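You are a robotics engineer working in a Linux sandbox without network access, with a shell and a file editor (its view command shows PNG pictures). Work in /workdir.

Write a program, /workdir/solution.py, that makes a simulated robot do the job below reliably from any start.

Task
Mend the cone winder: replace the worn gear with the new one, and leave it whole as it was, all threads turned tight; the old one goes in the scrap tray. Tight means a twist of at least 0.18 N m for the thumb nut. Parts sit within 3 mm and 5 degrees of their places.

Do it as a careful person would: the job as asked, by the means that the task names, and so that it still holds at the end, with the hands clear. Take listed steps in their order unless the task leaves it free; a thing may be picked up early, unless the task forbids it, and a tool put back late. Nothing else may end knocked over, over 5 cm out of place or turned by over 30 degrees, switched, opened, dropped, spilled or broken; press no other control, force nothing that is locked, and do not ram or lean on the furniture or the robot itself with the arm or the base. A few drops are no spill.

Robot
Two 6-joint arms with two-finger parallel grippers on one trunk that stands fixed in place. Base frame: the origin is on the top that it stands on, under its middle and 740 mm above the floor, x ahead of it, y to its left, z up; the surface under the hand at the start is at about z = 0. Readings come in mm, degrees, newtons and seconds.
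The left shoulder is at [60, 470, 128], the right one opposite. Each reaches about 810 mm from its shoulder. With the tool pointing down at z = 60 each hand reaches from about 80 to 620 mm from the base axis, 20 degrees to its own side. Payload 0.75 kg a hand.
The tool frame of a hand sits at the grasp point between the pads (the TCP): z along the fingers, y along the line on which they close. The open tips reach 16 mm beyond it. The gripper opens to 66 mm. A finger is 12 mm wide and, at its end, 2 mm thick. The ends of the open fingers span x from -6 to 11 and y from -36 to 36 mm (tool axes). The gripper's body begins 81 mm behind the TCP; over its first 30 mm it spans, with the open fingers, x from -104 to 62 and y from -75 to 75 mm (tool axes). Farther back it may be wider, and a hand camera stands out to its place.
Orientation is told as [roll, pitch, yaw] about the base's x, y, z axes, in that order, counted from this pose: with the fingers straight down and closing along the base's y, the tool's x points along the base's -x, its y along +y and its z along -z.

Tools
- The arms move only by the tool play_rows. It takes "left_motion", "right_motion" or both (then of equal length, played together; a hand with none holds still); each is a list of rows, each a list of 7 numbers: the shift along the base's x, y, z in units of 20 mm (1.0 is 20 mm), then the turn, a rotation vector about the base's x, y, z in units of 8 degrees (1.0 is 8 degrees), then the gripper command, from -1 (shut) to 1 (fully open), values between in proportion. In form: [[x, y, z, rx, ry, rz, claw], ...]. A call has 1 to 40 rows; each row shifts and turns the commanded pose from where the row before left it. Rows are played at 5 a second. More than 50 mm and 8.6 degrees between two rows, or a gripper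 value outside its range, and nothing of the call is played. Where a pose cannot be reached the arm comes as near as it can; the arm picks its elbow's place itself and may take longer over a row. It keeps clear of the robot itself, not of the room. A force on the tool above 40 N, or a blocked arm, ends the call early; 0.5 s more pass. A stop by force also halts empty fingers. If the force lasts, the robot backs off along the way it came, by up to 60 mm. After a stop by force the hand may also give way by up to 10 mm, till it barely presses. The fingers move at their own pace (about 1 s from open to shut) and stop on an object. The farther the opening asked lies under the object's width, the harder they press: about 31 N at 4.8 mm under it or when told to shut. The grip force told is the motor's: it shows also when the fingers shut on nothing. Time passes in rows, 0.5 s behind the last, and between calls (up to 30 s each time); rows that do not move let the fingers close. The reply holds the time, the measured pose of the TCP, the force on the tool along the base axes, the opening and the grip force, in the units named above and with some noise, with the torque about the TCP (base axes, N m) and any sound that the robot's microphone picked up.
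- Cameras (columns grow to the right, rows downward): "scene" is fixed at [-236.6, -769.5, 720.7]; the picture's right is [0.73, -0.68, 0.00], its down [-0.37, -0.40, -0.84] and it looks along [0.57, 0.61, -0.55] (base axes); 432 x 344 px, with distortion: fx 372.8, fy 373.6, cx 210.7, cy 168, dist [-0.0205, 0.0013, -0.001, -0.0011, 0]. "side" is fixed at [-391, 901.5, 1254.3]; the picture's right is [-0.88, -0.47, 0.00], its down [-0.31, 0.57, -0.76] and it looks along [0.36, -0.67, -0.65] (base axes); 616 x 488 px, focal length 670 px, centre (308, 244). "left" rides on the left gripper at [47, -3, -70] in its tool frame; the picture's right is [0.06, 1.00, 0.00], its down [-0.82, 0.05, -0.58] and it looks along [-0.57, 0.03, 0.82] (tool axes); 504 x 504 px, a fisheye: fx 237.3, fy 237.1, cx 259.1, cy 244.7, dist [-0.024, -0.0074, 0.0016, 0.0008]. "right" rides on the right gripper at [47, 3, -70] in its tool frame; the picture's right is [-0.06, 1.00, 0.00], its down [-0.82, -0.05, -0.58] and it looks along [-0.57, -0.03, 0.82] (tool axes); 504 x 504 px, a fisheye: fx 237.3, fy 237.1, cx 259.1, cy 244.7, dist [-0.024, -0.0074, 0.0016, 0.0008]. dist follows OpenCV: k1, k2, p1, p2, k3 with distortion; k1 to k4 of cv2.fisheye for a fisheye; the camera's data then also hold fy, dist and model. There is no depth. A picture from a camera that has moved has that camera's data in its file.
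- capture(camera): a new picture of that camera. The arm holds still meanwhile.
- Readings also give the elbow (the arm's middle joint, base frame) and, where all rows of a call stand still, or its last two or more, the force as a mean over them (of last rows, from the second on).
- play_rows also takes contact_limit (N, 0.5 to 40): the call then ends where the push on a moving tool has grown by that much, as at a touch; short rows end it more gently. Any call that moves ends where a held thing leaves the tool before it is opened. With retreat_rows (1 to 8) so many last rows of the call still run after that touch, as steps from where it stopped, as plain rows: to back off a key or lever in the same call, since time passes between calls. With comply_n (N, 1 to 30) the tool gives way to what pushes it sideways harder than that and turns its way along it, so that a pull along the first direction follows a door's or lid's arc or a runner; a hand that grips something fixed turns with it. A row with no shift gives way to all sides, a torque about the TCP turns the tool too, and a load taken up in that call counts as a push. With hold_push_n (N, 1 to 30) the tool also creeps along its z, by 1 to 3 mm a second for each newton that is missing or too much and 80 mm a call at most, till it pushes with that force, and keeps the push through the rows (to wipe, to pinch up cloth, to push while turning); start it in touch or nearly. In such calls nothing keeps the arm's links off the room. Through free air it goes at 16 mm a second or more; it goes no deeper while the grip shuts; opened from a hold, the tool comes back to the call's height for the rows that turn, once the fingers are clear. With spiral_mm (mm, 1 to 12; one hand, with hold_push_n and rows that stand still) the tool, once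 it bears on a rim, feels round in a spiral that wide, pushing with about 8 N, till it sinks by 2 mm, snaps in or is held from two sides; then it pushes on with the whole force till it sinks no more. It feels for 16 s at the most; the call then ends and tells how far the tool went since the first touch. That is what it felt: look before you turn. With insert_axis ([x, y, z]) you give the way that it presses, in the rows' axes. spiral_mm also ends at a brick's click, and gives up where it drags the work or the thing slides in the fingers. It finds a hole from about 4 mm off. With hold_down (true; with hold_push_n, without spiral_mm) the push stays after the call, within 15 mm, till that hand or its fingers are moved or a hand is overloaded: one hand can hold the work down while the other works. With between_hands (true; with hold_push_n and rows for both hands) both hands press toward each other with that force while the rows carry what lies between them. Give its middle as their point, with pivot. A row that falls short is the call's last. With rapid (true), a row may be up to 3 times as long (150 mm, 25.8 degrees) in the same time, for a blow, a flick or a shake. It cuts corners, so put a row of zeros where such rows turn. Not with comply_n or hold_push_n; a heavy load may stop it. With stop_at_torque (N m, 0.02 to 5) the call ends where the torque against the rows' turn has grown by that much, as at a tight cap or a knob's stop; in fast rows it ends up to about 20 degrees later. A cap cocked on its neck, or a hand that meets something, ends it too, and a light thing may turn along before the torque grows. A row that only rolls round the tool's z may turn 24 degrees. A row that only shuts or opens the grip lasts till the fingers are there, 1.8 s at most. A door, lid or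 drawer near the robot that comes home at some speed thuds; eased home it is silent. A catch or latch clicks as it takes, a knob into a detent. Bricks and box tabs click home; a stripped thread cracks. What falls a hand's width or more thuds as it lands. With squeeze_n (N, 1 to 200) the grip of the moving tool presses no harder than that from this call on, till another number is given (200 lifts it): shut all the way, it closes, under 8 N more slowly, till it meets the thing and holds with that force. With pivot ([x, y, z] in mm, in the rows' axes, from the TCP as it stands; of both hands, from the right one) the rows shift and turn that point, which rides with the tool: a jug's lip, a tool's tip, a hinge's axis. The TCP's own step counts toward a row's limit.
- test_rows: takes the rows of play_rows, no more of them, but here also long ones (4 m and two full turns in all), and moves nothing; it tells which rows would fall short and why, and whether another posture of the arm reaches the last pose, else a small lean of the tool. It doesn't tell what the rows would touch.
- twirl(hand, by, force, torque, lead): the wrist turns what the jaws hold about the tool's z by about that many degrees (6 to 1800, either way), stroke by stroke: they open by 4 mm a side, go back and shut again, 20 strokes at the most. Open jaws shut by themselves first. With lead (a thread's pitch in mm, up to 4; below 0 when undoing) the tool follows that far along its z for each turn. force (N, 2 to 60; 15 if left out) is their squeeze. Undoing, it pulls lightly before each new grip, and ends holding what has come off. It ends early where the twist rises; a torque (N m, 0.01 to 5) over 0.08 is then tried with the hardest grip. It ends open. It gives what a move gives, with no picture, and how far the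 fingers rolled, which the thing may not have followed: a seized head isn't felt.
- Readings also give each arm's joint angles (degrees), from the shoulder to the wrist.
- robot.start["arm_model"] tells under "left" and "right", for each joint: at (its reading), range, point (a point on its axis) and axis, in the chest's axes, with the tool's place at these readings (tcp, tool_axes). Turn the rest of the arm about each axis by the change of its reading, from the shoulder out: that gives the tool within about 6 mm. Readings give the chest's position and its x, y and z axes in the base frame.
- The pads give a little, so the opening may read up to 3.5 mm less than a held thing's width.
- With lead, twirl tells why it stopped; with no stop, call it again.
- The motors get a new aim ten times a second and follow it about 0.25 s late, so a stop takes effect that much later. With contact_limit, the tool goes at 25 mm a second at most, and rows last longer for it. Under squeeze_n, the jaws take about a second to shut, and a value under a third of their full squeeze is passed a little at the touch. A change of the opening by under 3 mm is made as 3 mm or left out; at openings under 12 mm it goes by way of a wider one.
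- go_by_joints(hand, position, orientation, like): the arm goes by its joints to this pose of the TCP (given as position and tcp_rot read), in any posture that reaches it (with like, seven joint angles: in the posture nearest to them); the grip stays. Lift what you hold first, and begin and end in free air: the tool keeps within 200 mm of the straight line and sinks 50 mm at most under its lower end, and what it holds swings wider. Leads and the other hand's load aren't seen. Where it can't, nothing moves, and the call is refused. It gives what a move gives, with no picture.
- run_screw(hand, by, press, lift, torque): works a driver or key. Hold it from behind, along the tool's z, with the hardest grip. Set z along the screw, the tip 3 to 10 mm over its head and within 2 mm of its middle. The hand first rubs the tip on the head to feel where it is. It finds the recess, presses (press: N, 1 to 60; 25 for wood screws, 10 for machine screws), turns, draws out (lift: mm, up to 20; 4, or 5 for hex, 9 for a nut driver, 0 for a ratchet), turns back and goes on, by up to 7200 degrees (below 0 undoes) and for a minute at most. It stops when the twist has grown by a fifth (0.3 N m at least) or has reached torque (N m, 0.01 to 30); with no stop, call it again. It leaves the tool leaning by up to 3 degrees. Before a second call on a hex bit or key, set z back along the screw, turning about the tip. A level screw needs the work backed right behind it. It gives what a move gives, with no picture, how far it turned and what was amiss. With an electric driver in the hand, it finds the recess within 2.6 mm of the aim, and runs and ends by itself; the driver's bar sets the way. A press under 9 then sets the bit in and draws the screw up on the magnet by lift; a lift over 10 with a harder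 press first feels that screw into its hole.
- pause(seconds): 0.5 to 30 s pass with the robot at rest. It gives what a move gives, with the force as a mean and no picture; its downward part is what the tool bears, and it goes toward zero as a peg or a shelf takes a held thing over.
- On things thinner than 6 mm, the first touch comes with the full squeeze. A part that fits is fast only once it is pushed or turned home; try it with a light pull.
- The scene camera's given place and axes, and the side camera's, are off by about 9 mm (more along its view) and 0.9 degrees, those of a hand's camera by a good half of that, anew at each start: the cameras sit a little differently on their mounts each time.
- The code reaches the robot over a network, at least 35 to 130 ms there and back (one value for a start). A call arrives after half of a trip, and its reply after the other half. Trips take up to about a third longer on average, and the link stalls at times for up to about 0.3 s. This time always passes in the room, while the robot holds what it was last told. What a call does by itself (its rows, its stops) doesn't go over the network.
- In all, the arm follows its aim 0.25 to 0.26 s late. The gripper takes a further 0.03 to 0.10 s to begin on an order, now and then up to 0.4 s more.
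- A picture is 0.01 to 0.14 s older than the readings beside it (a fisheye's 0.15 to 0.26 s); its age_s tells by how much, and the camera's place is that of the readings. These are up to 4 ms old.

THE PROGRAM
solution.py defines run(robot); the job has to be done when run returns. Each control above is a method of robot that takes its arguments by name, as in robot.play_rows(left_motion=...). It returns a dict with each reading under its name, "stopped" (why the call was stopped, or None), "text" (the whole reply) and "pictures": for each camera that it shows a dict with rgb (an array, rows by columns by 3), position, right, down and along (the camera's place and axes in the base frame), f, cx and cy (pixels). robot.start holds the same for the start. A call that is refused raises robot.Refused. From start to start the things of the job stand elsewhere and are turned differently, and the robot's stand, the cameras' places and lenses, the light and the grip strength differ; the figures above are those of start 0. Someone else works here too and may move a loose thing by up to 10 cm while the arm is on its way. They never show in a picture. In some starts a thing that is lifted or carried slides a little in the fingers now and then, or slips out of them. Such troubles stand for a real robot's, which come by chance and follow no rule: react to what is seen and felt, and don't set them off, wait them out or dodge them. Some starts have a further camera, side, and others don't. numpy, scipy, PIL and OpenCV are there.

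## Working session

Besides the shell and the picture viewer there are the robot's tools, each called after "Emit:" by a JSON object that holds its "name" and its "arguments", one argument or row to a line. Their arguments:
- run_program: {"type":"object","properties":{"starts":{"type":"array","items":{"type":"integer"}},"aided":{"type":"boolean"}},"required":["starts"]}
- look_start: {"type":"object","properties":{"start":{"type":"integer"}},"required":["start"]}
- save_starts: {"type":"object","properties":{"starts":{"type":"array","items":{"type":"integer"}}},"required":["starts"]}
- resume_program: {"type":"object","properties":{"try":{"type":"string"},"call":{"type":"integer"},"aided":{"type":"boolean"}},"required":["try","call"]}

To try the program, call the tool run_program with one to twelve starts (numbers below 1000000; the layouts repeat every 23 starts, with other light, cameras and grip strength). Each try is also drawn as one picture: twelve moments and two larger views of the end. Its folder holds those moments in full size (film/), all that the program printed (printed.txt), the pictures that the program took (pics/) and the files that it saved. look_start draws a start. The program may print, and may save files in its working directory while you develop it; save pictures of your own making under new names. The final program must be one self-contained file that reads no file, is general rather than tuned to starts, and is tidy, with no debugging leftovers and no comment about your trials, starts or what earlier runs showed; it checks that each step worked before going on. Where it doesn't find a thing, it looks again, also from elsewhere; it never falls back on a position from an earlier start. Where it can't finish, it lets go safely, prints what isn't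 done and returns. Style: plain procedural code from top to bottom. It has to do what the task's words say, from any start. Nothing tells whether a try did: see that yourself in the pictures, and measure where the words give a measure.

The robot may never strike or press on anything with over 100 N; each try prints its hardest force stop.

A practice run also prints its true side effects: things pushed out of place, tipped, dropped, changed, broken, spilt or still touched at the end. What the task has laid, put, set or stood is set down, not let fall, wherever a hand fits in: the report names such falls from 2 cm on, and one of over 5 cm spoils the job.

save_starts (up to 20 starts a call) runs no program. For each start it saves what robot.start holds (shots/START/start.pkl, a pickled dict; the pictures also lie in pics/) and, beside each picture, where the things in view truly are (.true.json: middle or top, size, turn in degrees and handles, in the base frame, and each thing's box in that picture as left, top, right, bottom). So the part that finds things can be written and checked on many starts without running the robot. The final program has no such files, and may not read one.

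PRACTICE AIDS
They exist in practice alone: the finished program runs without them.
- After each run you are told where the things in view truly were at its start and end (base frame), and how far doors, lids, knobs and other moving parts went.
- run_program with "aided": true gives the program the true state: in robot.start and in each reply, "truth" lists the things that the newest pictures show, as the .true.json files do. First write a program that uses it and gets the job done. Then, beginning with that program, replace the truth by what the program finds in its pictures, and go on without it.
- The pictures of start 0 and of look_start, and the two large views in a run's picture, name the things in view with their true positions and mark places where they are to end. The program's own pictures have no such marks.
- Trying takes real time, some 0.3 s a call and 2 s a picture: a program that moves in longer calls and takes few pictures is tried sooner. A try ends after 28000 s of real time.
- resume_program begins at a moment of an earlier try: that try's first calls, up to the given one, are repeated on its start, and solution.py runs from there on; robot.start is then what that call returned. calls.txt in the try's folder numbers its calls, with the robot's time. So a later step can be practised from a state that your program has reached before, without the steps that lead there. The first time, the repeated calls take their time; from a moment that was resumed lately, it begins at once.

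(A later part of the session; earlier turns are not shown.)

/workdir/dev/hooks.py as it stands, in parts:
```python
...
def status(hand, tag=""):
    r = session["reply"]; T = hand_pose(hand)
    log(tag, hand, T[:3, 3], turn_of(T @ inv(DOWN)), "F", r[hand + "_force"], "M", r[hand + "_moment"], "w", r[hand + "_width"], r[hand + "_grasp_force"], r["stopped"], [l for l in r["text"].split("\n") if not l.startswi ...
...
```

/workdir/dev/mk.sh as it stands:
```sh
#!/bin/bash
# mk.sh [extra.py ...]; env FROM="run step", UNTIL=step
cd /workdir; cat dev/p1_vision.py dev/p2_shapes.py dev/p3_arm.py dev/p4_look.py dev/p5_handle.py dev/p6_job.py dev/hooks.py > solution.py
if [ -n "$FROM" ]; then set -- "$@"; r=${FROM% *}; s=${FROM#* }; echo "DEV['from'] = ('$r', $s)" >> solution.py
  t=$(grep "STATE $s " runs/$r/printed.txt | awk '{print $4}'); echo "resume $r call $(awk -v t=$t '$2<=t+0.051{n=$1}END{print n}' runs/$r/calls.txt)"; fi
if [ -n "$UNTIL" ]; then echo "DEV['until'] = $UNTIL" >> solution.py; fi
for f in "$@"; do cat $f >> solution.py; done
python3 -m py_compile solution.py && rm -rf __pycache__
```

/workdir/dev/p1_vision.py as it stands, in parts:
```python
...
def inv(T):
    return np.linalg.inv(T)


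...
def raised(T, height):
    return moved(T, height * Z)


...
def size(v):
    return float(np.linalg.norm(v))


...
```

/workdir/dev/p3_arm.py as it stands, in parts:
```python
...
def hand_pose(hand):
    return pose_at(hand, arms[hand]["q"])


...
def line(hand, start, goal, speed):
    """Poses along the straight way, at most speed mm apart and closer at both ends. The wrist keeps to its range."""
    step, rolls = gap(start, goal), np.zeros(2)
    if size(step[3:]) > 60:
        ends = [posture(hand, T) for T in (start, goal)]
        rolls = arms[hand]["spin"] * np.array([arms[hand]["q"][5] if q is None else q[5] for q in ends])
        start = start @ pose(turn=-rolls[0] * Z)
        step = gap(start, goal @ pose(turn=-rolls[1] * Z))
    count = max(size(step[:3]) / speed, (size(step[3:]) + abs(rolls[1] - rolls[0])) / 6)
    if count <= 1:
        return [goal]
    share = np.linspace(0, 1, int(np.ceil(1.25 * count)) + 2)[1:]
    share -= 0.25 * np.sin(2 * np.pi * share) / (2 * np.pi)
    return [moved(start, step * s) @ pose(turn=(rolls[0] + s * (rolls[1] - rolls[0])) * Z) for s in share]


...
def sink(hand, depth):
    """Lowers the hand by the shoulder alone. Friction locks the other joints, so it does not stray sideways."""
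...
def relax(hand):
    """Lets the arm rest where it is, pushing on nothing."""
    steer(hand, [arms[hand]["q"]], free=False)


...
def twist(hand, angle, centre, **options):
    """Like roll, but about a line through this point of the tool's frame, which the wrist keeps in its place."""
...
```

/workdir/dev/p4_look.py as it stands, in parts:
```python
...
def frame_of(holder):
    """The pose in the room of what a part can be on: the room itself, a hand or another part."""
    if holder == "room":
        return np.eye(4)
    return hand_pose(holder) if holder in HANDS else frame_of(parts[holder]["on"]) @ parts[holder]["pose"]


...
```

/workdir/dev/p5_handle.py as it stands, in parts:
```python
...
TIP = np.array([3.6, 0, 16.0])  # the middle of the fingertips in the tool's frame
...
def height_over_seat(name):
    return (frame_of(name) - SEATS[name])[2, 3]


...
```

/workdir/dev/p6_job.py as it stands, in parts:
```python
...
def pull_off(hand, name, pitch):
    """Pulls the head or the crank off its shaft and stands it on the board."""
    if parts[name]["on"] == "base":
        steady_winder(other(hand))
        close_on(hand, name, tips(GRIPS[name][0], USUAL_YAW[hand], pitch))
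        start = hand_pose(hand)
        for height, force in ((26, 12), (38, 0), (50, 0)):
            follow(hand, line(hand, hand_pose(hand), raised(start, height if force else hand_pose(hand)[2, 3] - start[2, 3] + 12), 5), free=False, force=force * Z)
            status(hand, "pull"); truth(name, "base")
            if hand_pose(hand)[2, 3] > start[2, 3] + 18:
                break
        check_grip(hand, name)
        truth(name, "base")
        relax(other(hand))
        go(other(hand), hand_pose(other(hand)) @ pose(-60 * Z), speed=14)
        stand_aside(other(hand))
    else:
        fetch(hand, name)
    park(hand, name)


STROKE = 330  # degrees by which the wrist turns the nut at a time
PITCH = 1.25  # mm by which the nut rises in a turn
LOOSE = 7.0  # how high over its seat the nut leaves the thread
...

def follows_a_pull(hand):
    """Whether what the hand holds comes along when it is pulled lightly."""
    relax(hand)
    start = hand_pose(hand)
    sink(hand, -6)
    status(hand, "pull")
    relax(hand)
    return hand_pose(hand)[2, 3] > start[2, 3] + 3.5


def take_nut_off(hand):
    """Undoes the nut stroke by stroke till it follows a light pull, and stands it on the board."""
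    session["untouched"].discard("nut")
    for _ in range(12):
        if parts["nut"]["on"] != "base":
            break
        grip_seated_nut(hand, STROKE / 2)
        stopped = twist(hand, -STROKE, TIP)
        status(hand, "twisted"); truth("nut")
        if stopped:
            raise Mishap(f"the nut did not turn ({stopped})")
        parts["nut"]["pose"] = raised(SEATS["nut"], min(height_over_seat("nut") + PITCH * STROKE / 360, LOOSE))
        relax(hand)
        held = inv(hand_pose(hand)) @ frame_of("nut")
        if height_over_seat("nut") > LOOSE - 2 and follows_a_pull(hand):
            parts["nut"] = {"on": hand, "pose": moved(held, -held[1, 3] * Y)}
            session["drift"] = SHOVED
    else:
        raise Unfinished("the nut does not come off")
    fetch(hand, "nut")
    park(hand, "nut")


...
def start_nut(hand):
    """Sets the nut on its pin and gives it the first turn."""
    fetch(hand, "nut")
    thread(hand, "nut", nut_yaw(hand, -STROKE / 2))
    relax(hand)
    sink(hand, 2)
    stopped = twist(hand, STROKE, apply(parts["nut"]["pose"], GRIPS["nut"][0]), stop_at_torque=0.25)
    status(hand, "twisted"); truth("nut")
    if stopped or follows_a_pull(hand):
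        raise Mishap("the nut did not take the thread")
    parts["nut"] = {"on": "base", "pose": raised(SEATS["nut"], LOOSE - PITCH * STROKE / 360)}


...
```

```bash
cd /workdir && cut -c1-175 runs/037_start4/printed.txt | grep -v "look\|travel\|search" | head -150
```

```text
[7] mount right 190 1.0 [-3.4  -2.67  0.36 -0.01  0.18 -0.03]
[42] mount left 196 1.0 [-4.5  -1.31 10.77 -0.07 -0.07 -0.1 ]
[60] STATE 1 59.9
[60] STEP 2 locate right new gear
[65] STATE 2 64.8
[65] STEP 3 locate right tray
[70] STATE 3 70.3
[70] STEP 4 pull_off right head 30
[78] trim 1 [1.15 0.66 0.51] [ 0.28  0.69  0.89 -0.28]
[80] steady left [ 0.35 11.57 98.22] [-15.18  16.36  84.27] F [1.9, -2.3, 10.0] M [-0.07, -0.07, 0.03] w 15.6 0.0 None []
[94] trim 3 [0.88 0.46 0.42] [-0.78  0.02 -0.88  0.55]
[96] shut head right [  1.54 -60.75  91.64] [ 22.02  24.48 -83.46] F [-1.3, -1.2, 0.2] M [0.04, -0.09, -0.02] w 34.8 33.2 None []
[98] pull right [  4.09 -55.99 132.1 ] [ 24.29  25.27 -83.81] F [0.7, 0.9, -2.0] M [0.06, -0.05, -0.06] w 34.8 33.2 None ['heard: pop']
[98] grip head 42 1.0 [0.28 0.22 0.75 0.35 1.26 0.22]
[108] grip head 43 0.98 [ 0.05  0.05  0.1  -0.04  0.06 -0.02]
[111] down head right [ 111.72 -171.05   35.04] [ 21.83  22.8  -84.63] F [-0.2, -2.5, 7.3] M [0.01, 0.21, 0.1] w 34.8 33.2 None []
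[115] STATE 4 114.9
[115] STEP 5 pull_off left crank 10
[124] trim 1 [0.19 0.14 0.44] [0.28 0.34 0.41 0.2 ]
[126] steady right [  1.02 -14.89  97.2 ] [ 26.24  28.49 -82.  ] F [0.6, 2.9, 6.8] M [0.09, -0.02, -0.04] w 15.6 0.0 None []
[140] trim 3 [0.73 0.05 0.45] [-0.36  0.46 -0.89  0.09]
[142] shut crank left [ 0.22 77.97 92.13] [-8.34  7.75 89.65] F [0.3, 0.8, 0.7] M [0.04, 0.07, -0.03] w 24.9 33.2 None []
[144] pull left [  2.56  73.97 129.23] [-10.14   8.11  89.53] F [0.9, 0.1, -1.6] M [-0.06, -0.02, -0.01] w 24.9 33.0 None ['heard: pop']
[144] grip crank 103 0.89 [ 0.38  0.33  0.15  0.06 -0.82 -0.03]
[155] grip crank 103 0.84 [ 0.08  0.05 -0.06  0.01 -0.05 -0.02]
[158] down crank left [ -9.42 193.39  34.23] [-31.98  30.93  85.63] F [-2.1, 3.5, 8.1] M [0.06, 0.09, -0.07] w 24.9 32.5 None []
[162] STATE 5 161.5
[162] STEP 6 stand_aside left
[167] STATE 6 166.7
[167] STEP 7 take_nut_off right
[178] trim 2 [1.27 0.54 0.14] [0.66 0.04 1.36 0.05]
[180] shut right [-0.09 -3.67 85.73] [ -0.26  -0.12 -99.98] F [-0.5, -3.4, -0.1] M [0.04, -0.2, 0.01] w 25.5 32.9 None []
[189] twisted right [-1.92 -2.81 87.01] [  -0.9     0.55 -130.67] F [-0.1, -1.4, 2.5] M [0.09, 0.11, -0.04] w 25.5 33.1 None []
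[199] trim 2 [0.95 0.53 0.21] [ 0.69  0.07  1.02 -0.44]
[201] shut right [-0.19 -3.54 87.12] [ -0.41   0.26 -99.5 ] F [0.4, -0.7, -0.6] M [0.06, -0.18, 0.0] w 25.5 33.2 None []
[209] twisted right [-1.82 -2.79 87.89] [  -1.1     0.92 -129.78] F [0.6, -1.4, 6.6] M [-0.03, 0.0, -0.05] w 25.5 33.1 None []
[222] trim 4 [0.97 0.75 0.2 ] [ 0.79 -0.47  1.1  -0.46]
[224] shut right [-0.35 -3.54 88.34] [ -0.16   0.   -99.38] F [-1.3, -3.9, -0.3] M [0.09, -0.06, 0.01] w 25.2 33.5 None []
[233] twisted right [-1.98 -2.68 89.3 ] [  -0.84    0.65 -129.96] F [-0.1, -3.9, 0.3] M [0.16, 0.16, -0.03] w 25.2 32.6 None []
[244] trim 3 [0.44 0.23 0.1 ] [ 0.36  0.04  0.48 -0.82]
[246] shut right [-0.41 -2.93 89.96] [ -0.31   0.23 -98.67] F [-2.0, -2.8, 0.5] M [0.1, -0.04, -0.04] w 25.5 32.4 None []
[255] twisted right [-1.74 -2.28 90.53] [  -0.88    0.86 -129.46] F [-0.9, -3.6, 0.5] M [0.11, 0.1, -0.06] w 25.5 32.4 None []
[264] trim 2 [1.39 0.54 0.12] [ 0.61 -0.23  1.49 -0.99]
[266] shut right [-0.33 -2.83 90.18] [ -0.15   0.21 -98.67] F [-1.8, -3.1, 0.4] M [0.08, -0.08, -0.02] w 25.2 33.0 None []
[275] twisted right [-1.56 -2.28 90.75] [  -0.75    0.91 -129.36] F [-0.2, -1.7, 3.8] M [0.14, 0.11, -0.01] w 25.5 33.1 None []
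[278] pull right [-1.66 -2.18 90.63] [  -0.81    0.84 -128.85] F [1.9, 4.6, -4.7] M [0.01, 0.12, 0.01] w 25.2 32.3 None []
[288] trim 2 [0.56 0.65 0.29] [ 0.6  -0.53  0.58 -1.04]
[290] shut right [-0.42 -2.61 92.16] [  0.06   0.52 -98.48] F [-0.8, 0.1, 0.6] M [0.06, 0.0, 0.02] w 25.2 33.5 None []
[298] twisted right [-1.78 -2.17 92.78] [  -0.41    1.09 -129.37] F [0.2, -1.2, 6.5] M [0.14, 0.06, -0.04] w 25.2 32.6 None []
[301] pull right [-1.77 -2.06 92.59] [  -0.53    1.13 -128.97] F [2.0, 2.6, -4.3] M [0.16, -0.04, 0.02] w 25.2 33.0 None []
[312] trim 3 [0.68 0.09 0.74] [-0.18 -0.87 -0.78 -1.51]
[315] shut right [-0.14 -2.54 94.69] [  0.18   0.42 -98.05] F [-1.3, -0.6, -0.6] M [0.05, 0.01, 0.0] w 25.2 32.5 None []
[323] twisted right [-1.6  -2.19 95.22] [  -0.34    1.07 -128.75] F [-0.8, -1.9, 5.8] M [0.02, 0.02, -0.07] w 25.2 33.3 None []
[326] pull right [ -1.18  -2.25 101.37] [   0.19    1.56 -127.94] F [2.7, 6.0, -0.3] M [-0.1, 0.1, -0.01] w 25.2 33.0 None []
[328] grip nut 37 0.37 [-0.42  0.08 -0.36 -0.02 -0.05 -0.  ]
[342] grip nut 58 0.56 [-0.02  0.07 -0.03 -0.02  0.03 -0.  ]
[346] down nut right [106.98 -70.73  32.28] [-0.74  0.4   5.09] F [-2.3, -2.9, 16.3] M [-0.12, 0.13, -0.02] w 25.2 33.3 None []
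[350] STATE 7 349.6
[350] STEP 8 stand_aside right
[354] STATE 8 354.1
[354] STEP 9 take_bridge_off left
[368] trim 3 [1.1  0.4  0.33] [-0.66  0.3  -1.23 -0.36]
[370] shut bridge left [ 0.55 24.57 76.93] [-0.44  0.06 90.24] F [0.4, 0.6, 0.3] M [0.01, 0.04, 0.02] w 29.4 32.7 None []
[371] lift left [ 0.77 24.18 82.1 ] [-0.13 -0.1  90.27] F [-1.2, 1.0, -4.9] M [-0.08, -0.02, 0.0] w 29.4 32.7 None []
[373] lift left [ 0.4  24.4  88.05] [ 0.34 -0.26 90.31] F [0.5, -0.1, -3.4] M [-0.11, -0.04, -0.02] w 29.4 32.8 None []
[375] lift left [  0.54  24.61 104.37] [ 0.26 -0.35 90.26] F [0.2, 0.2, -4.2] M [-0.07, -0.02, -0.01] w 29.4 32.7 None []
[376] grip bridge 205 0.86 [ 0.37  0.49  0.12 -0.03  0.21  0.15]
[381] grip bridge 219 0.91 [ 0.04  0.02  0.02 -0.   -0.04 -0.01]
[384] down bridge left [129.35 124.31  33.88] [-0.31 -0.14 90.4 ] F [-2.9, 3.7, 16.2] M [0.12, 0.18, -0.03] w 29.4 32.8 None []
[385] STATE 9 384.8
[385] STEP 10 scrap_worn_gear right
[395] trim 1 [0.02 0.12 0.76] [-0.41 -0.67 -0.03 -0.36]
[397] shut worn gear right [ 0.48 -2.72 59.02] [  0.14   0.34 -84.23] F [-0.4, -0.2, 0.6] M [0.1, 0.0, 0.01] w 20.7 33.1 None []
[398] lift right [ 0.16 -2.63 62.  ] [ -0.07   0.38 -83.9 ] F [0.2, 1.0, -1.8] M [0.14, -0.03, -0.02] w 20.7 33.2 None []
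[400] lift right [ 0.2  -2.94 72.71] [ -0.     0.34 -83.91] F [0.8, -0.9, -2.4] M [0.11, -0.04, 0.02] w 20.7 33.1 None []
[402] lift right [ 0.03 -3.09 88.8 ] [ -0.1    0.29 -84.05] F [0.3, 0.6, -3.6] M [0.15, -0.07, 0.02] w 20.7 32.9 None []
[405] lift right [  0.29  -2.96 112.64] [  0.05   0.32 -83.91] F [0.6, 2.9, -0.4] M [-0.03, 0.03, 0.0] w 20.7 33.0 None []
[406] grip worn gear 151 0.71 [ 0.1   0.31 -0.45  0.07  0.06 -4.91]
[412] grip worn gear 144 0.65 [ 0.    0.02 -0.11  0.01 -0.07 -0.04]
[417] down worn gear right [  14.63 -352.59   42.08] [  0.59   0.45 -84.92] F [-3.3, -0.4, 17.0] M [0.05, 0.3, 0.04] w 20.7 33.2 None []
[420] STATE 10 420.4
[420] STEP 11 fit_loose right new gear
[424] confirm new gear 254 1.0 [ -68.7  -216.73   11.56] [-0.15 -0.28 57.3 ] [ 0.62  0.11  1.13  0.63 -0.57  0.13]
[428] confirm new gear 280 0.89 [ -68.47 -217.01   10.85] [-0.02  0.42 57.3 ] [ 0.23 -0.28 -0.7  -0.7   0.13 -0.08]
[430] confirm new gear 218 0.84 [ -68.79 -216.77   11.  ] [-0.03  0.03 57.3 ] [-0.32  0.24  0.15  0.39 -0.01 -0.03]
[437] trim 3 [0.61 0.52 0.45] [ 0.26 -0.91 -0.66 -1.38]
[439] shut new gear right [ -68.55 -219.7    38.63] [  0.46   0.44 -83.63] F [0.3, -0.7, 0.4] M [0.08, 0.01, 0.0] w 20.4 33.1 None []
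[441] grip new gear 184 0.84 [-0.03  0.38 -0.3  -0.12 -0.03  0.3 ]
[446] grip new gear 188 0.88 [ 0.03  0.03 -0.01 -0.09  0.04  0.06]
[449] trim 1 [0.29 0.92 0.16] [ 0.51 -1.16 -9.32 -0.4 ]
[449] grip new gear 189 0.89 [ 0.01  0.   -0.03 -0.02  0.01 -0.02]
[454] trim 3 [1.   0.42 0.04] [-0.54 -0.16 -4.12 -1.49]
[454] over new gear [ 0.54  0.16 50.12  0.53 -0.41]
[456] sunk new gear [ 0.89  0.36 44.61  0.21 -0.28] [-0.6 -0.1  6. ]
[457] sunk new gear [ 0.95  0.07 42.44 -0.01 -0.21] [ 0.  -0.6  1.3]
[458] in right [-0.06 -2.93 91.48] [  0.37   0.73 -84.67] F [1.5, 1.1, 1.2] M [-0.14, 0.03, -0.03] w 20.4 32.8 None []
[460] in right [-0.12 -2.81 79.94] [  0.22   0.71 -84.77] F [0.8, 1.4, 2.1] M [-0.13, 0.08, -0.01] w 20.4 32.6 None []
[462] in right [ 0.23 -3.31 67.72] [  0.31   0.61 -84.78] F [0.0, 1.5, 1.3] M [-0.1, 0.06, -0.02] w 20.4 32.8 None []
[463] seated new gear [ 0.75 -0.15  0.66  0.11 -0.04 -5.1 ]
[467] STATE 11 466.7
[467] STEP 12 stand_aside right
[471] STATE 12 470.9
[471] STEP 13 fit_loose left bridge
[472] grip bridge 233 0.97 [-0.02 -0.07  2.58  0.04  0.22 -0.15]
[477] grip bridge 196 0.81 [-0.    0.02  0.13 -0.03  0.06 -0.01]
[479] trim 1 [1.36 1.11 0.41] [ -1.2   -0.14 -10.31   0.08]
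[479] grip bridge 196 0.83 [-0.01  0.    0.02 -0.04 -0.   -0.01]
[485] trim 3 [0.31 0.3  0.19] [ 0.28  0.18 -2.65 -0.03]
[485] over bridge [-0.28 -0.18 23.65 -0.05 -0.13]
[486] sunk bridge [-0.28  0.15 16.02  0.54  0.08] [ 0.1 -1.2 -1. ]
[487] in left [-0.1  24.37 90.69] [-0.05 -0.33 90.21] F [0.3, -2.5, -0.9] M [0.11, 0.0, -0.01] w 29.4 33.5 None []
[490] seated bridge [ 0.01 -0.63 -0.51 -0.36 -0.12 -0.05]
[494] STATE 13 494.2
[494] STEP 14 stand_aside left
[498] STATE 14 498.1
[498] STEP 15 put_nut_on right
[503] confirm nut 93 0.95 [103.65 -71.04  11.28] [ 0.33 -0.25 57.3 ] [-0.66 -0.18 -0.01  0.   -0.   -0.  ]
[506] confirm nut 79 0.75 [103.74 -71.6   11.29] [ 0.33 -0.25 57.3 ] [ 0.08 -0.55  0.01 -0.    0.   -0.04]
[508] confirm nut 80 0.75 [103.36 -71.28  11.32] [ 0.33 -0.24 57.3 ] [-0.38  0.31  0.03 -0.    0.    0.03]
[512] trim 1 [0.68 0.22 0.58] [ 0.14  0.5  -0.68 -0.67]
[514] shut nut right [103.4  -75.18  31.43] [ -0.02   0.95 -83.85] F [0.8, 2.0, 3.0] M [-0.05, 0.09, 0.01] w 25.5 33.3 None []
[516] grip nut 52 0.5 [ 0.11  0.04 -0.15 -0.01 -0.06 -0.  ]
Traceback (most recent call last):
  File "solution.py", line 1565, in run
    try: _run(robot)
         ~~~~^^^^^^^
  File "solution.py", line 1514, in run
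    persist(put_nut_on, "right")
    ~~~~~~~^^^^^^^^^^^^^^^^^^^^^
  File "solution.py", line 1561, in persist
    _persist(step, *arguments); save_state(DEV["step"])
    ~~~~~~~~^^^^^^^^^^^^^^^^^^
  File "solution.py", line 1496, in persist
    return step(*arguments)
  File "solution.py", line 1421, in put_nut_on
    start_nut(hand)
    ~~~~~~~~~^^^^^^
  File "solution.py", line 1408, in start_nut
    thread(hand, "nut", nut_yaw(hand, -STROKE / 2))
    ~~~~~~^^^^^^^^^^^^^^^^^^^^^^^^^^^^^^^^^^^^^^^^^
  File "solution.py", line 1260, in thread
    return go(hand, *[T for T, end in zip(ends, (start, goal)) if height > end[2, 3] + 1], goal)
  File "solution.py", line 571, in go
    stopped = follow(hand, path)
  File "solution.py", line 545, in follow
```

```bash
cd /workdir && ls runs/037_start4 | head -30; ls runs/037_start4 | wc -l; tail -5 runs/037_start4/calls.txt | cut -c1-200
```

```text
calls.txt
film
film.png
k0006.6_0.pkl
k0010.6_1.pkl
k0014.0_2.pkl
k0022.3_3.pkl
k0028.6_4.pkl
k0042.2_5.pkl
k0048.8_6.pkl
k0056.4_7.pkl
k0059.9_8.pkl
k0064.8_9.pkl
k0067.4_10.pkl
k0070.3_11.pkl
k0074.1_12.pkl
k0084.4_13.pkl
k0086.6_14.pkl
k0097.9_15.pkl
k0108.1_16.pkl
k0119.9_17.pkl
k0130.8_18.pkl
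k0133.0_19.pkl
k0144.2_20.pkl
k0154.7_21.pkl
k0172.4_22.pkl
k0194.7_23.pkl
k0215.0_24.pkl
k0238.6_25.pkl
k0260.5_26.pkl
73
288 512.0 s play_rows
289 512.8 s play_rows
290 514.0 s play_rows
291 515.5 s play_rows
292 515.9 s capture
```

```bash
cd /workdir && cut -c1-175 runs/037_start2/printed.txt | grep -v "look\|travel\|search" | sed -n '/STEP 7/,$p' | head -60; echo ------; cut -c1-175 runs/037_start3/printed.txt | sed -n '/STEP 11/,$p' | head -20; echo -----; cut -c1-175 runs/037_start1/printed.txt | sed -n '/STEP 2/,$p' | head -40
```

```text
[175] STEP 7 take_nut_off right
[198] trim 10 [0.19 0.4  0.19] [ 0.66  0.07  0.27 -0.44]
[200] shut right [-0.82 -3.49 86.73] [  0.01  -0.24 -97.35] F [0.2, 1.0, -0.2] M [-0.07, -0.09, 0.01] w 25.8 30.7 None []
[209] twisted right [-2.45 -2.64 87.33] [  -0.3     0.35 -128.09] F [0.3, -0.3, 5.4] M [0.06, 0.03, -0.08] w 25.5 31.1 None []
[234] trim 12 [0.64 0.21 0.31] [ 0.11 -0.43  0.93  0.77]
[236] shut right [-0.89 -3.42 87.22] [  0.26   0.25 -98.52] F [-3.2, -3.6, -0.5] M [0.03, 0.13, 0.02] w 25.5 31.0 None []
[245] twisted right [-2.43 -2.58 87.68] [  -0.4     1.01 -129.27] F [-1.7, -4.4, 0.3] M [0.15, 0.08, -0.07] w 25.3 30.5 None []
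[254] trim 2 [0.89 0.06 0.07] [-0.02 -0.19 -0.96  0.09]
[256] shut right [-0.85 -3.44 90.24] [  0.05   0.25 -97.85] F [-1.4, 0.3, -0.1] M [-0.03, -0.03, 0.01] w 25.3 31.3 None []
[264] twisted right [-2.56 -2.89 90.65] [  -0.44    0.7  -128.51] F [-1.3, -4.1, 5.7] M [0.1, 0.1, -0.07] w 25.3 30.9 None []
[274] trim 2 [0.58 0.23 0.16] [ 0.14 -0.31 -0.63 -0.03]
[276] shut right [-0.76 -2.96 91.05] [  0.13   0.32 -97.76] F [-0.4, -0.5, 0.1] M [-0.02, 0.0, 0.01] w 25.3 30.5 None []
[285] twisted right [-2.28 -2.61 91.65] [  -0.39    0.86 -128.61] F [-0.5, -3.4, 0.6] M [0.12, 0.13, -0.03] w 25.3 31.0 None []
[299] trim 5 [0.95 0.69 0.19] [-0.8   0.21  1.13  0.02]
[301] shut right [-0.87 -3.01 90.38] [  0.1   -0.32 -97.58] F [1.0, 2.5, -0.3] M [-0.03, 0.11, 0.0] w 25.3 30.5 None []
[309] twisted right [-2.3  -2.38 91.05] [  -0.48    0.26 -128.73] F [-1.2, -5.8, 5.9] M [0.09, 0.13, -0.05] w 25.3 31.0 None []
[312] pull right [-2.39 -2.38 91.15] [  -0.49    0.25 -128.64] F [1.5, 4.7, -3.5] M [0.03, 0.21, 0.02] w 25.3 30.7 None []
[320] trim 1 [1.14 0.05 0.8 ] [-0.19 -0.68  1.17 -0.41]
[322] shut right [-0.56 -2.21 91.71] [  0.08  -0.33 -97.38] F [-0.6, -1.6, 0.6] M [-0.02, 0.07, 0.0] w 25.3 30.9 None []
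[331] twisted right [-1.99 -1.88 92.38] [  -0.4     0.29 -128.33] F [-1.8, -3.4, 7.2] M [0.08, 0.03, -0.06] w 25.3 30.7 None []
[334] pull right [-1.99 -1.88 92.48] [  -0.41    0.29 -128.23] F [1.5, 2.6, -7.4] M [-0.04, 0.21, 0.02] w 25.3 30.4 None []
[342] trim 1 [1.16 0.43 0.63] [-0.69 -0.55 -1.22 -0.23]
[344] shut right [-0.98 -2.72 94.37] [  0.65   0.04 -97.25] F [0.9, 3.1, 0.3] M [-0.07, 0.14, -0.02] w 25.3 30.9 None []
[352] twisted right [-1.95  0.76 98.73] [   0.92    1.5  -127.97] F [0.2, 0.7, 6.7] M [0.07, -0.04, -0.03] w 25.3 31.7 None []
[355] pull right [-2.6   0.39 99.61] [   1.15    1.06 -127.89] F [-0.4, -0.9, -3.1] M [0.11, -0.03, 0.0] w 25.3 30.8 None []
[371] trim 6 [0.24 0.41 0.62] [-0.85 -0.53 -0.32  1.36]
Traceback (most recent call last):
  File "solution.py", line 1565, in run
    try: _run(robot)
         ~~~~^^^^^^^
  File "solution.py", line 1506, in run
    persist(take_nut_off, "right")
    ~~~~~~~^^^^^^^^^^^^^^^^^^^^^^^
  File "solution.py", line 1561, in persist
    _persist(step, *arguments); save_state(DEV["step"])
    ~~~~~~~~^^^^^^^^^^^^^^^^^^
  File "solution.py", line 1496, in persist
    return step(*arguments)
  File "solution.py", line 1383, in take_nut_off
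    grip_seated_nut(hand, STROKE / 2)
    ~~~~~~~~~~~~~~~^^^^^^^^^^^^^^^^^^
  File "solution.py", line 1363, in grip_seated_nut
    raise Mishap("the fingers missed the nut")
<run_path>.Mishap: the fingers missed the nut
------
[445] STEP 11 fit_loose right new gear
[446] travel right [  22. -354.   80.] [-106. -221.  130.] -85 at 130
[450] look right bo90/0.95 ba0/0.00 [ 0.48 -0.21 -0.11 -0.09  0.15  0.02] [-103. -220.  131.] [-0.13  0.19 -0.  ] [-0.13  0.19 -0.  ]
[450] confirm new gear 293 0.98 [-104.04 -185.89    5.08] [-9.82  0.25 56.45] [ 2.66  0.06  2.96 -0.05 -0.61 -0.15]
[452] travel right [-103. -220.  131.] [-119. -189.   86.] -100 at 131
Traceback (most recent call last):
  File "solution.py", line 1565, in run
    try: _run(robot)
         ~~~~^^^^^^^
  File "solution.py", line 1510, in run
    persist(fit_loose, "right", "new gear")
    ~~~~~~~^^^^^^^^^^^^^^^^^^^^^^^^^^^^^^^^
  File "solution.py", line 1561, in persist
    _persist(step, *arguments); save_state(DEV["step"])
    ~~~~~~~~^^^^^^^^^^^^^^^^^^
  File "solution.py", line 1496, in persist
-----
[59] STEP 2 locate right new gear
[60] travel right [  21. -230.  196.] [ -17. -245.  130.] -85 at 196
[64] look right bo114/0.90 ba0/0.00 br0/0.00 nu0/0.00 he0/0.00 cr0/0.00 [ 0.44 -0.27  0.35 -0.05 -0.03  0.09] [ -17. -245.  131.] [-0.09  0.04  0.01] [-0.09  0.04  0.01]
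[64] search new gear 0.85 [-100.11 -253.73   12.03] (0, 0, 0) 0 79 0.44 [-100.85 -251.23   -0.75] [-0.83 -2.55 57.24]
[64] search new gear 0.84 [ -84.34 -247.58   16.84] (142, 0, 0) 90 30 0.22 [ -90.56 -248.32   25.75] [ 35.37  -0.17 -45.08]
[64] search new gear 0.83 [ -88.31 -250.83   16.84] (142, 0, 0) 45 43 0.28 [ -93.48 -246.29   26.73] [ 23.87 -24.61 -45.91]
[64] search new gear 0.81 [ -93.92 -250.5    12.03] (180, 0, 0) 0 71 0.36 [ -95.73 -250.01   24.48] [  2.13  -0.45 -57.26]
[64] search new gear 0.8 [ -94.05 -252.24   16.84] (142, 0, 0) 0 35 0.19 [ -96.   -246.33   26.47] [  0.02 -35.55 -44.94]
[64] travel right [ -17. -245.  131.] [  23. -365.  130.] -85 at 131
[67] look right bo84/0.93 ba0/0.00 br0/0.00 nu0/0.00 he0/0.00 cr0/0.00 [ 0.07 -0.7   0.2  -0.03  0.01  0.05] [  23. -366.  129.] [-0.09  0.03  0.01] [-0.09  0.03  0.01]
[67] search new gear 0.74 [ -83.97 -270.12   16.84] (142, 0, 0) 45 21 0.28 [ -89.58 -263.67   26.68] [ 25.05 -23.4  -45.91]
[67] search new gear 0.67 [  73.66 -457.16   16.84] (142, 0, 0) 45 1 0.01 [  68.35 -451.88   26.28] [ 24.92 -24.99 -45.14]
[67] search new gear 0.66 [  72.04 -459.64   16.84] (142, 0, 0) 0 1 0.01 [  72.   -452.15   26.26] [ -0.02 -35.32 -45.12]
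[67] search new gear 0.66 [ -85.99 -269.5    16.84] (142, 0, 0) 0 13 0.18 [ -86.8  -261.37   26.7 ] [ -0.11 -35.36 -45.09]
[67] search new gear 0.66 [  74.57 -462.05   12.03] (180, 0, 0) 0 1 0.01 [  74.39 -462.09   24.04] [  0.03  -0.01 -57.3 ]
[67] travel right [  24. -366.  129.] [ 113. -165.  130.] -85 at 130
[71] look right bo129/0.83 ba42/0.89 br15/0.58 nu0/0.00 he0/0.00 cr0/0.00 [ 0.19  0.    0.24  0.07 -0.01 -0.03] [ 113. -165.  129.] [-0.23  0.05  0.1 ] [-0.09  0.02  0.01]
[71] search new gear 0.64 [ 50.53 -85.15  46.34] (142, 0, 0) 45 6 0.05 [ 44.95 -79.16  55.7 ] [ 24.56 -24.89 -45.39]
[71] search new gear 0.61 [ 53.27 -81.22  46.34] (142, 0, 0) 90 2 0.02 [ 46.28 -81.29  37.12] [ 35.33   0.05 -45.11]
[71] search new gear 0.54 [ 41.84 -90.65  46.34] (142, 0, 0) 0 16 0.11 [ 41.94 -84.    55.6 ] [ -0.24 -35.45 -45.02]
[71] search new gear 0.48 [ 54.68 -81.54  46.34] (142, 0, 0) 135 7 0.06 [ 49.64 -87.11  37.13] [ 25.33  24.82 -45.01]
[71] search new gear 0.45 [ 41.85 -82.91  41.53] (180, 0, 0) 0 3 0.03 [ 41.38 -83.27  53.57] [  0.12   0.08 -57.3 ]
[71] travel right [ 113. -165.  129.] [ -87. -125.  130.] -85 at 130
[74] look right bo96/0.70 ba25/0.54 br34/1.00 nu0/0.00 he45/0.92 cr0/0.00 [ 0.33 -0.12 -0.03  0.02  0.07  0.01] [ -87. -124.  131.] [-0.    0.05 -0.05] [-0.09  0.02  0.01]
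[74] search new gear 0.86 [ -95.86 -261.12   12.03] (0, 0, 0) 0 69 0.47 [ -96.58 -259.84   -1.84] [-3.96  1.8  57.13]
[74] search new gear 0.84 [ -93.53 -246.45   12.03] (180, 0, 0) 0 55 0.32 [ -94.   -247.17   23.68] [  0.43   1.63 -57.28]
[74] search new gear 0.82 [ -89.43 -243.51   16.84] (142, 0, 0) 90 50 0.31 [ -96.57 -244.64   27.08] [ 34.08  -0.84 -46.05]
[74] search new gear 0.78 [ -91.52 -249.17   16.84] (142, 0, 0) 45 50 0.26 [ -97.14 -244.62   26.16] [ 25.5  -25.19 -44.7 ]
[74] search new gear 0.76 [ -89.44 -238.09   16.84] (142, 0, 0) 135 39 0.26 [ -92.35 -243.23   26.13] [ 23.23  25.25 -45.9 ]
[74] travel right [ -86. -125.  131.] [  48. -112.  130.] -85 at 131
[78] look right bo143/0.87 ba68/0.78 br44/0.88 nu0/0.00 he49/0.73 cr0/0.00 [0.05 0.01 0.06 0.06 0.09 0.03] [  46. -113.  125.] [ 0.03 -0.18 -0.03] [-0.08  0.02  0.01]
[78] search new gear 0.63 [ -8.58 -82.94  46.34] (142, 0, 0) 135 12 0.1 [-14.12 -88.67  92.64] [ 26.51  25.16 -44.13]
[78] search new gear 0.6 [-21.25 -78.6   46.34] (142, 0, 0) 180 7 0.08 [-21.05 -85.59  55.57] [  0.12  35.72 -44.8 ]
[78] search new gear 0.55 [-26.5  -86.26  46.34] (142, 0, 0) 225 3 0.03 [-21.39 -91.63  55.82] [-24.94  25.11 -45.06]
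[78] search new gear 0.54 [-22.38 -90.99  46.34] (142, 0, 0) 0 5 0.05 [-22.29 -83.39  55.71] [  0.21 -35.35 -45.09]
[78] search new gear 0.52 [-12.12 -92.1   46.34] (142, 0, 0) 45 9 0.08 [-17.38 -86.66  93.11] [ 25.28 -25.08 -44.89]
[78] travel right [  46. -113.  125.] [ -77. -365.  130.] -85 at 130
[82] look right bo54/0.83 ba0/0.00 br0/0.00 nu0/0.00 he0/0.00 cr0/0.00 [ 0.81 -0.27 -0.66 -0.06  0.11 -0.12] [ -77. -365.  131.] [-0.07  0.01  0.01] [-0.07  0.01  0.01]
[82] search new gear 0.73 [ -12.2  -262.35   27.74] (142, 0, 0) 0 18 0.2 [ -11.24 -255.14   37.28] [ -0.26 -35.07 -45.31]
[82] search new gear 0.63 [ -12.2  -262.35   27.74] (142, 0, 0) 45 12 0.11 [ -17.1  -257.61   37.09] [ 24.67 -24.65 -45.47]
```

```bash
cd /workdir && python3 - <<'E'
import re
p='dev/p3_arm.py'; s=open(p).read()
s=s.replace("    if size(step[3:]) > 60:\n        ends","    if size(step[3:]) > 8:\n        ends")
open(p,'w').write(s)
p='dev/p6_job.py'; s=open(p).read()
s=s.replace('''def follows_a_pull(hand):
    """Whether what the hand holds comes along when it is pulled lightly."""
    relax(hand)
    start = hand_pose(hand)
    sink(hand, -6)
    status(hand, "pull")
    relax(hand)
    return hand_pose(hand)[2, 3] > start[2, 3] + 3.5
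''','''def follows_a_pull(hand, start):
    """Whether what the hand holds comes up from where the hand had this pose, when it is pulled lightly."""
    relax(hand)
    sink(hand, -10)
    status(hand, "pull")
    relax(hand)
    return hand_pose(hand)[2, 3] > start[2, 3] + 4
''')
s=s.replace('''        stopped = twist(hand, -STROKE, TIP)
''','''        start = hand_pose(hand)
        stopped = twist(hand, -STROKE, TIP)
''')
s=s.replace('''        held = inv(hand_pose(hand)) @ frame_of("nut")
        if height_over_seat("nut") > LOOSE - 2 and follows_a_pull(hand):''','''        held = inv(raised(start, PITCH)) @ frame_of("nut")
        if height_over_seat("nut") > LOOSE - 2 and follows_a_pull(hand, start):''')
s=s.replace('''    sink(hand, 2)
    stopped''','''    sink(hand, 2)
    start = hand_pose(hand)
    stopped''')
s=s.replace("if stopped or follows_a_pull(hand):","if stopped or follows_a_pull(hand, start):")
open(p,'w').write(s)
E
FROM="037_start4 14" dev/mk.sh
```

```text
resume 037_start4 call 278
```

Emit:
{"name": "resume_program", "arguments": {
  "try": "037_start4",
  "call": 278,
  "aided": true
}}

```text
start 4: the program ran to its end; ended at 885 s after 245 calls; force stops 0; side effects: none; picture: runs/038_start4/film.png
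truly, at the start (base frame, mm): drive gear middle [255.0, 82.0, 58.0], turned -90.0 degrees; spindle gear middle [255.0, -40.0, 58.0], turned -90.0 degrees; new gear middle [186.0, -207.0, 23.0], turned 177.0 degrees; bridge plate middle [255.0, 30.0, 62.0], turned -90.0 degrees; thumb nut middle [255.0, 10.0, 75.0], turned -90.0 degrees; winding head middle [255.0, -40.0, 104.0], turned -90.0 degrees; winder crank middle [255.0, 99.0, 96.0], turned -90.0 degrees; worn gear middle [255.0, 10.0, 44.0], turned -84.0 degrees; scrap tray top [270.0, -340.0, 15.0], turned -90.0 degrees; cone winder base middle [255.0, 30.0, 44.0], turned -90.0 degrees; cone winder project board middle [320.0, -70.0, 6.0], turned -90.0 degrees; scrap tray middle [270.0, -340.0, 22.0], turned -90.0 degrees; cone winder leaflet middle [586.0, -409.0, 133.0], turned -89.0 degrees
truly, at the end (base frame, mm): drive gear middle [255.0, 81.0, 58.0], turned -92.0 degrees; spindle gear middle [254.0, -41.0, 58.0], turned -90.0 degrees; new gear middle [255.0, 9.0, 44.0], turned 174.0 degrees; bridge plate middle [255.0, 29.0, 62.0], turned -90.0 degrees; thumb nut middle [255.0, 9.0, 75.0], turned 147.0 degrees; winding head middle [255.0, -41.0, 103.0], turned -96.0 degrees; winder crank middle [255.0, 98.0, 96.0], turned -90.0 degrees; worn gear middle [269.0, -339.0, 27.0], turned -86.0 degrees; scrap tray top [270.0, -340.0, 15.0], turned -90.0 degrees; scrap tray middle [270.0, -340.0, 22.0], turned -90.0 degrees; cone winder project board middle [320.0, -70.0, 6.0], turned -90.0 degrees; cone winder base middle [255.0, 29.0, 44.0], turned -90.0 degrees; blue t-shirt middle [422.0, 421.0, 34.0], its own corners (two of the hem, then the upper outer ends) [[422.0, 352.0, 2.0], [422.0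, 409.0, 1.0], [516.0, 450.0, 1.0], [340.0, 362.0, 5.0]], the middle of its top edge [427.0, 512.0, 2.0], 21% lying open; cone winder leaflet middle [586.0, -409.0, 133.0], turned -89.0 degrees; ribbon reel middle [640.0, 315.0, 11.0], turned -20.0 degrees; paper tape roll middle [650.0, 220.0, 8.0], turned -90.0 degrees
0] trim 8 [1.16 0.02 0.29] [ 0.71 -0.57  1.52  1.52]
[852] shut crank left [-10.21 186.65  37.11] [-10.96  10.7   87.63] F [0.1, -0.1, 0.1] M [0.06, 0.09, 0.02] w 24.9 33.0 None []
[853] look left bo32/1.00 ba43/0.78 [ 0.28 -0.29 -0.01  0.04 -0.08 -0.04] [-11. 186.  47.] [-0.34  0.13 -0.09] [-0.38 -0.06 -0.05]
[853] grip crank 110 0.84 [ 0.55  0.1  -0.03 -0.05 -0.21  0.51]
[853] travel left [-11. 186.  47.] [ -0.  72. 126.] 89 at 126
[858] look left bo70/1.00 ba126/0.96 [ 0.56  0.3   0.37 -0.06  0.12  0.09] [  1.  72. 127.] [-0.27 -0.13 -0.12] [-0.38 -0.06 -0.05]
[858] grip crank 89 0.7 [ 0.08  0.16  0.1  -0.07 -0.08  0.29]
[862] trim 1 [0.24 0.15 0.98] [-0.11 -0.32 -9.47 -0.77]
[862] look left bo65/1.00 ba110/0.96 [ 0.47 -0.52  0.22  0.02  0.13  0.05] [  0.  72. 116.] [-0.31 -0.07 -0.18] [-0.49 -0.16 -0.11]
[862] grip crank 91 0.71 [-0.08  0.09  0.09  0.01 -0.12  0.14]
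[868] trim 3 [0.1  0.18 0.24] [ 0.04  0.11 -3.15 -1.29]
[868] over crank [-0.04 -0.11 18.15 -0.2  -0.2 ]
[868] TRUE winder crank [254.0, 99.0, 114.0] -89.0 1
[868] TRUE cone winder base [255.0, 29.0, 44.0] -90.0 0
[869] sunk crank [-0.1   0.22 11.66  0.6   0.18] [-0.9  1.3  0.6]
[869] TRUE winder crank [254.0, 99.0, 107.0] -89.0 1
[869] TRUE cone winder base [255.0, 29.0, 44.0] -90.0 0
[871] press 5 0.8 left [ 0.63 70.94 92.2 ] [ 11.91 -11.28  89.09] F [1.1, -2.3, 11.6] M [0.09, 0.11, 0.01] w 24.9 33.0 None []
[871] TRUE winder crank [255.0, 98.0, 97.0] -90.0 0
[872] press 10 0.8 left [ 0.63 70.73 92.22] [ 11.73 -11.15  88.9 ] F [1.4, -4.0, 9.0] M [0.08, 0.06, 0.01] w 24.9 32.8 None []
[872] TRUE winder crank [255.0, 98.0, 97.0] -90.0 0
[873] press 15 0.9 left [ 0.63 70.82 92.22] [ 11.66 -11.23  88.89] F [2.0, -2.1, 12.7] M [0.07, 0.01, 0.02] w 24.9 33.4 None []
[873] TRUE winder crank [255.0, 98.0, 96.0] -90.0 0
[874] press 20 -0.1 left [ 0.23 71.22 91.32] [ 11.72 -11.16  88.8 ] F [2.4, -2.5, 17.3] M [0.07, 0.03, 0.02] w 24.9 33.2 None ['heard: snap']
[874] TRUE winder crank [255.0, 98.0, 95.0] -90.0 0
[875] press 25 -0.1 left [ 0.23 71.23 91.31] [ 11.73 -11.15  88.9 ] F [0.2, -1.2, 16.4] M [0.04, 0.11, -0.04] w 24.9 33.1 None []
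[875] TRUE winder crank [255.0, 98.0, 95.0] -90.0 0
[876] press 30 -0.1 left [ 0.23 71.23 91.31] [ 11.73 -11.15  88.9 ] F [0.4, 0.8, 18.9] M [0.09, 0.09, 0.0] w 24.9 32.9 None []
[876] TRUE winder crank [255.0, 98.0, 95.0] -90.0 0
[879] STATE 18 879.3
[879] STEP 19 stand_aside left
[879] travel left [  1.  62. 126.] [ 20. 230. 195.] 45 at 195
[885] STATE 19 884.9
```

```bash
cd /workdir && cut -c1-175 runs/038_start4/printed.txt | grep -v "look\|travel\|search" | sed -n '1,/STEP 18/p'
```

```text
[498] STEP 15 put_nut_on right
[503] confirm nut 97 0.99 [103.67 -71.2   11.28] [ 0.33 -0.25 57.3 ] [-0.64 -0.34  0.   -0.   -0.    0.  ]
[506] confirm nut 79 0.75 [103.8  -71.24  11.29] [ 0.33 -0.24 57.3 ] [ 0.13 -0.03  0.01 -0.    0.   -0.  ]
[508] confirm nut 72 0.68 [103.84 -71.03  11.3 ] [ 0.33 -0.24 57.3 ] [ 0.04  0.2   0.01 -0.    0.    0.01]
[512] trim 1 [0.24 0.39 0.32] [ 0.54 -0.02 -0.25 -0.76]
[514] shut nut right [103.67 -74.71  30.37] [  0.04   0.9  -84.04] F [0.2, -0.8, -0.3] M [0.09, -0.1, 0.02] w 25.2 33.2 None []
[516] grip nut 60 0.58 [-0.04 -0.02 -0.07 -0.01 -0.07 -0.  ]
[532] grip nut 42 0.42 [-0.02  0.07 -0.21 -0.    0.    0.  ]
[536] trim 1 [0.43 0.26 0.11] [-0.09 -0.88 -9.45 -0.7 ]
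[536] grip nut 48 0.47 [ 0.04  0.01 -0.13 -0.   -0.01 -0.  ]
[543] trim 3 [0.71 0.17 0.35] [-0.02 -0.66 -2.22 -1.19]
[543] over nut [ 0.02  0.66 13.22  0.27 -0.37]
[543] TRUE thumb nut [255.0, 11.0, 88.0] 156.0 0
[543] TRUE cone winder base [255.0, 30.0, 44.0] -90.0 0
[544] sunk nut [-0.04 -0.09  7.71 -0.14  0.13] [-1.1 -1.1  1.9]
[544] TRUE thumb nut [255.0, 10.0, 82.0] 156.0 0
[544] TRUE cone winder base [255.0, 30.0, 44.0] -90.0 0
[555] twisted right [-0.26 -3.11 91.74] [  0.3   -0.39 -97.64] F [-4.3, -4.3, 1.9] M [0.05, -0.23, 0.07] w 25.2 33.5 None []
[555] TRUE thumb nut [255.0, 10.0, 81.0] -173.0 0
[557] pull right [-0.34 -3.   91.38] [  0.33  -0.24 -97.46] F [0.9, 3.1, -7.3] M [0.11, -0.09, 0.0] w 25.2 32.9 None []
[566] trim 1 [1.3  0.44 0.48] [ 0.17 -0.76 -1.36 -0.03]
[568] shut right [-2.11 -2.26 94.16] [   0.24    0.76 -129.58] F [0.0, -0.7, -0.1] M [0.11, -0.04, 0.03] w 25.8 16.0 None []
[576] twisted right [-0.71 -2.89 93.51] [  0.64   0.34 -98.79] F [-0.6, -0.2, 1.2] M [0.01, -0.2, 0.09] w 25.8 15.9 None []
[576] TRUE thumb nut [255.0, 10.0, 80.0] -144.0 0
[586] trim 2 [1.18 0.19 0.41] [-0.02 -0.61 -1.28 -0.39]
[589] shut right [-2.01 -2.18 92.66] [   0.39    0.53 -129.18] F [-0.2, -0.3, 0.2] M [0.11, -0.01, 0.01] w 25.8 15.7 None []
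[597] twisted right [-0.51 -2.71 92.2 ] [  0.56   0.1  -98.48] F [-1.6, 0.4, -0.5] M [0.08, -0.22, 0.04] w 25.8 16.3 None []
[597] TRUE thumb nut [255.0, 10.0, 79.0] -114.0 0
[606] trim 1 [0.7  0.31 0.24] [ 0.16 -0.42 -0.73  0.07]
[608] shut right [-1.99 -2.46 91.67] [   0.12    0.7  -129.7 ] F [0.1, 0.7, 0.2] M [0.05, -0.01, 0.01] w 25.8 15.6 None []
[617] twisted right [-0.51 -2.89 91.  ] [  0.6    0.19 -99.  ] F [0.4, 0.7, 4.5] M [0.03, -0.16, 0.02] w 25.8 15.4 None []
[617] TRUE thumb nut [255.0, 10.0, 77.0] -84.0 0
[630] trim 4 [0.   0.2  0.86] [ 0.7   0.75  0.02 -1.76]
[632] shut right [-2.76 -3.41 89.4 ] [  -0.08    0.06 -127.86] F [-0.8, 2.6, -0.3] M [-0.01, -0.02, 0.03] w 25.8 15.2 None []
[642] twisted right [-0.99 -4.65 88.77] [  0.06  -0.47 -97.56] F [-0.4, -0.9, 3.7] M [-0.05, 0.04, 0.06] w 25.8 15.5 None []
[642] TRUE thumb nut [255.0, 9.0, 76.0] -53.0 0
[652] trim 2 [0.26 0.09 0.05] [ 0.12 -0.1   0.27 -0.78]
[654] shut right [-2.48 -3.3  88.  ] [  -0.13    0.24 -128.88] F [0.0, 0.7, -0.7] M [0.1, -0.03, 0.01] w 25.8 16.1 None []
[663] twisted right [-1.31 -3.93 87.49] [  0.08  -0.2  -98.29] F [0.1, -0.6, 0.2] M [-0.01, -0.18, 0.03] w 25.8 16.1 None []
[663] TRUE thumb nut [255.0, 9.0, 75.0] -23.0 0
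[673] trim 2 [0.27 0.56 0.32] [-0.39  0.5  -0.28 -0.86]
[676] shut right [-2.59 -3.6  87.44] [  -0.13    0.23 -128.79] F [0.8, 0.7, -0.1] M [0.07, -0.01, -0.01] w 25.8 15.5 None []
[683] twisted right [ 1.81  1.67 87.35] [ 0.96 -1.81 45.07] F [0.5, 3.1, 0.0] M [-0.09, 0.04, -0.27] w 25.8 16.8 stopped in row 25 (right hand): the torque grew by the amount 
[683] TRUE thumb nut [255.0, 9.0, 75.0] 149.0 0
[706] trim 12 [1.76 0.1  0.26] [-0.11  0.15 -2.6  -4.85]
[708] shut right [ 1.19  3.75 91.49] [ 0.26  0.02 71.32] F [0.2, -0.5, 0.0] M [0.08, 0.11, 0.07] w 25.5 32.5 None []
[710] tighten 0.34929318227339495 3.0042977770091133 -7.075682189577386
[710] tighten 0.3697076712366094 3.621375544613244 -5.692759957181517
[711] tighten 0.43301983376315917 3.5332396177801737 -3.6046240303484467
[711] TRUE thumb nut [255.0, 9.0, 75.0] 147.0 0
[711] TRUE cone winder base [255.0, 29.0, 44.0] -90.0 0
[715] STATE 15 714.8
[715] STEP 16 press_on right head
[724] confirm head 61 0.98 [ 110.98 -160.42   11.22] [-0.14 -0.07 57.3 ] [-0.43 -0.63 -0.04 -0.04  0.02  0.03]
[727] confirm head 81 0.95 [ 111.02 -160.54   11.17] [-0.09 -0.02 57.3 ] [ 0.04 -0.13 -0.05 -0.04  0.05 -0.04]
[729] confirm head 80 0.83 [ 111.16 -160.78   11.1 ] [-0.02  0.01 57.3 ] [ 0.14 -0.23 -0.07 -0.04  0.07 -0.17]
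[771] trim 23 [0.76 0.2  0.66] [ 0.89  1.4   1.4  -0.46]
[773] shut head right [ 110.75 -166.25   36.23] [ -1.61  -0.62 -84.73] F [-0.5, -0.3, -0.1] M [-0.05, 0.01, 0.01] w 34.5 32.7 None []
[774] grip head 87 0.92 [ 0.73  0.29 -0.22  0.11 -0.38  0.03]
[778] grip head 85 0.91 [ 0.04  0.02 -0.02 -0.01  0.    0.  ]
[795] trim 8 [1.98 0.64 0.65] [ 0.96 -0.04 -6.41 -0.48]
[795] grip head 80 0.87 [-0.19 -0.12  0.21  0.64  0.72 -0.  ]
[806] trim 7 [0.5  0.02 0.09] [ 0.05 -0.27 -2.36 -1.54]
[806] over head [-0.05  0.27 17.36 -0.17  0.33]
[806] TRUE winding head [254.0, -41.0, 121.0] -95.0 1
[806] TRUE cone winder base [255.0, 29.0, 44.0] -90.0 0
[808] sunk head [-0.33 -0.42 10.77 -0.93  0.73] [ 1.1 -0.4  3.5]
[808] TRUE winding head [254.0, -41.0, 114.0] -95.0 1
[808] TRUE cone winder base [255.0, 29.0, 44.0] -90.0 0
[810] press 5 5.7 right [  0.24 -56.41  99.82] [ -0.91  -1.24 -84.75] F [0.5, 1.9, 7.4] M [-0.11, 0.11, -0.01] w 34.2 33.0 None []
[810] TRUE winding head [255.0, -41.0, 109.0] -97.0 1
[811] press 10 3.4 right [  0.77 -56.8   97.44] [ -0.77  -1.22 -84.98] F [-2.8, -5.1, 15.6] M [0.18, 0.02, 0.01] w 34.2 33.1 None []
[811] TRUE winding head [255.0, -41.0, 106.0] -97.0 1
[813] press 15 1.3 right [  0.45 -56.69  95.45] [ -1.09  -1.38 -85.18] F [0.6, -1.1, 15.6] M [0.06, 0.03, 0.03] w 34.2 33.3 None ['heard: snap']
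[813] TRUE winding head [255.0, -41.0, 104.0] -97.0 1
[814] press 20 -0.5 right [  0.24 -57.27  93.62] [ -1.23  -1.4  -85.1 ] F [3.8, 5.6, 18.2] M [0.15, 0.02, -0.06] w 34.2 33.3 None []
[814] TRUE winding head [255.0, -42.0, 103.0] -97.0 1
[815] press 25 -0.4 right [  0.12 -57.07  93.69] [ -1.3   -1.49 -84.99] F [-0.1, -1.8, 11.2] M [0.21, -0.1, -0.07] w 34.2 32.5 None []
[815] TRUE winding head [254.0, -41.0, 103.0] -97.0 1
[816] press 30 -0.4 right [  0.13 -57.07  93.69] [ -1.34  -1.44 -84.6 ] F [2.3, 1.8, 12.4] M [0.19, -0.12, -0.03] w 34.2 33.2 None []
[816] TRUE winding head [255.0, -41.0, 103.0] -97.0 1
[819] STATE 16 819.1
[819] STEP 17 stand_aside right
[824] STATE 17 824.0
[824] STEP 18 press_on left crank
```

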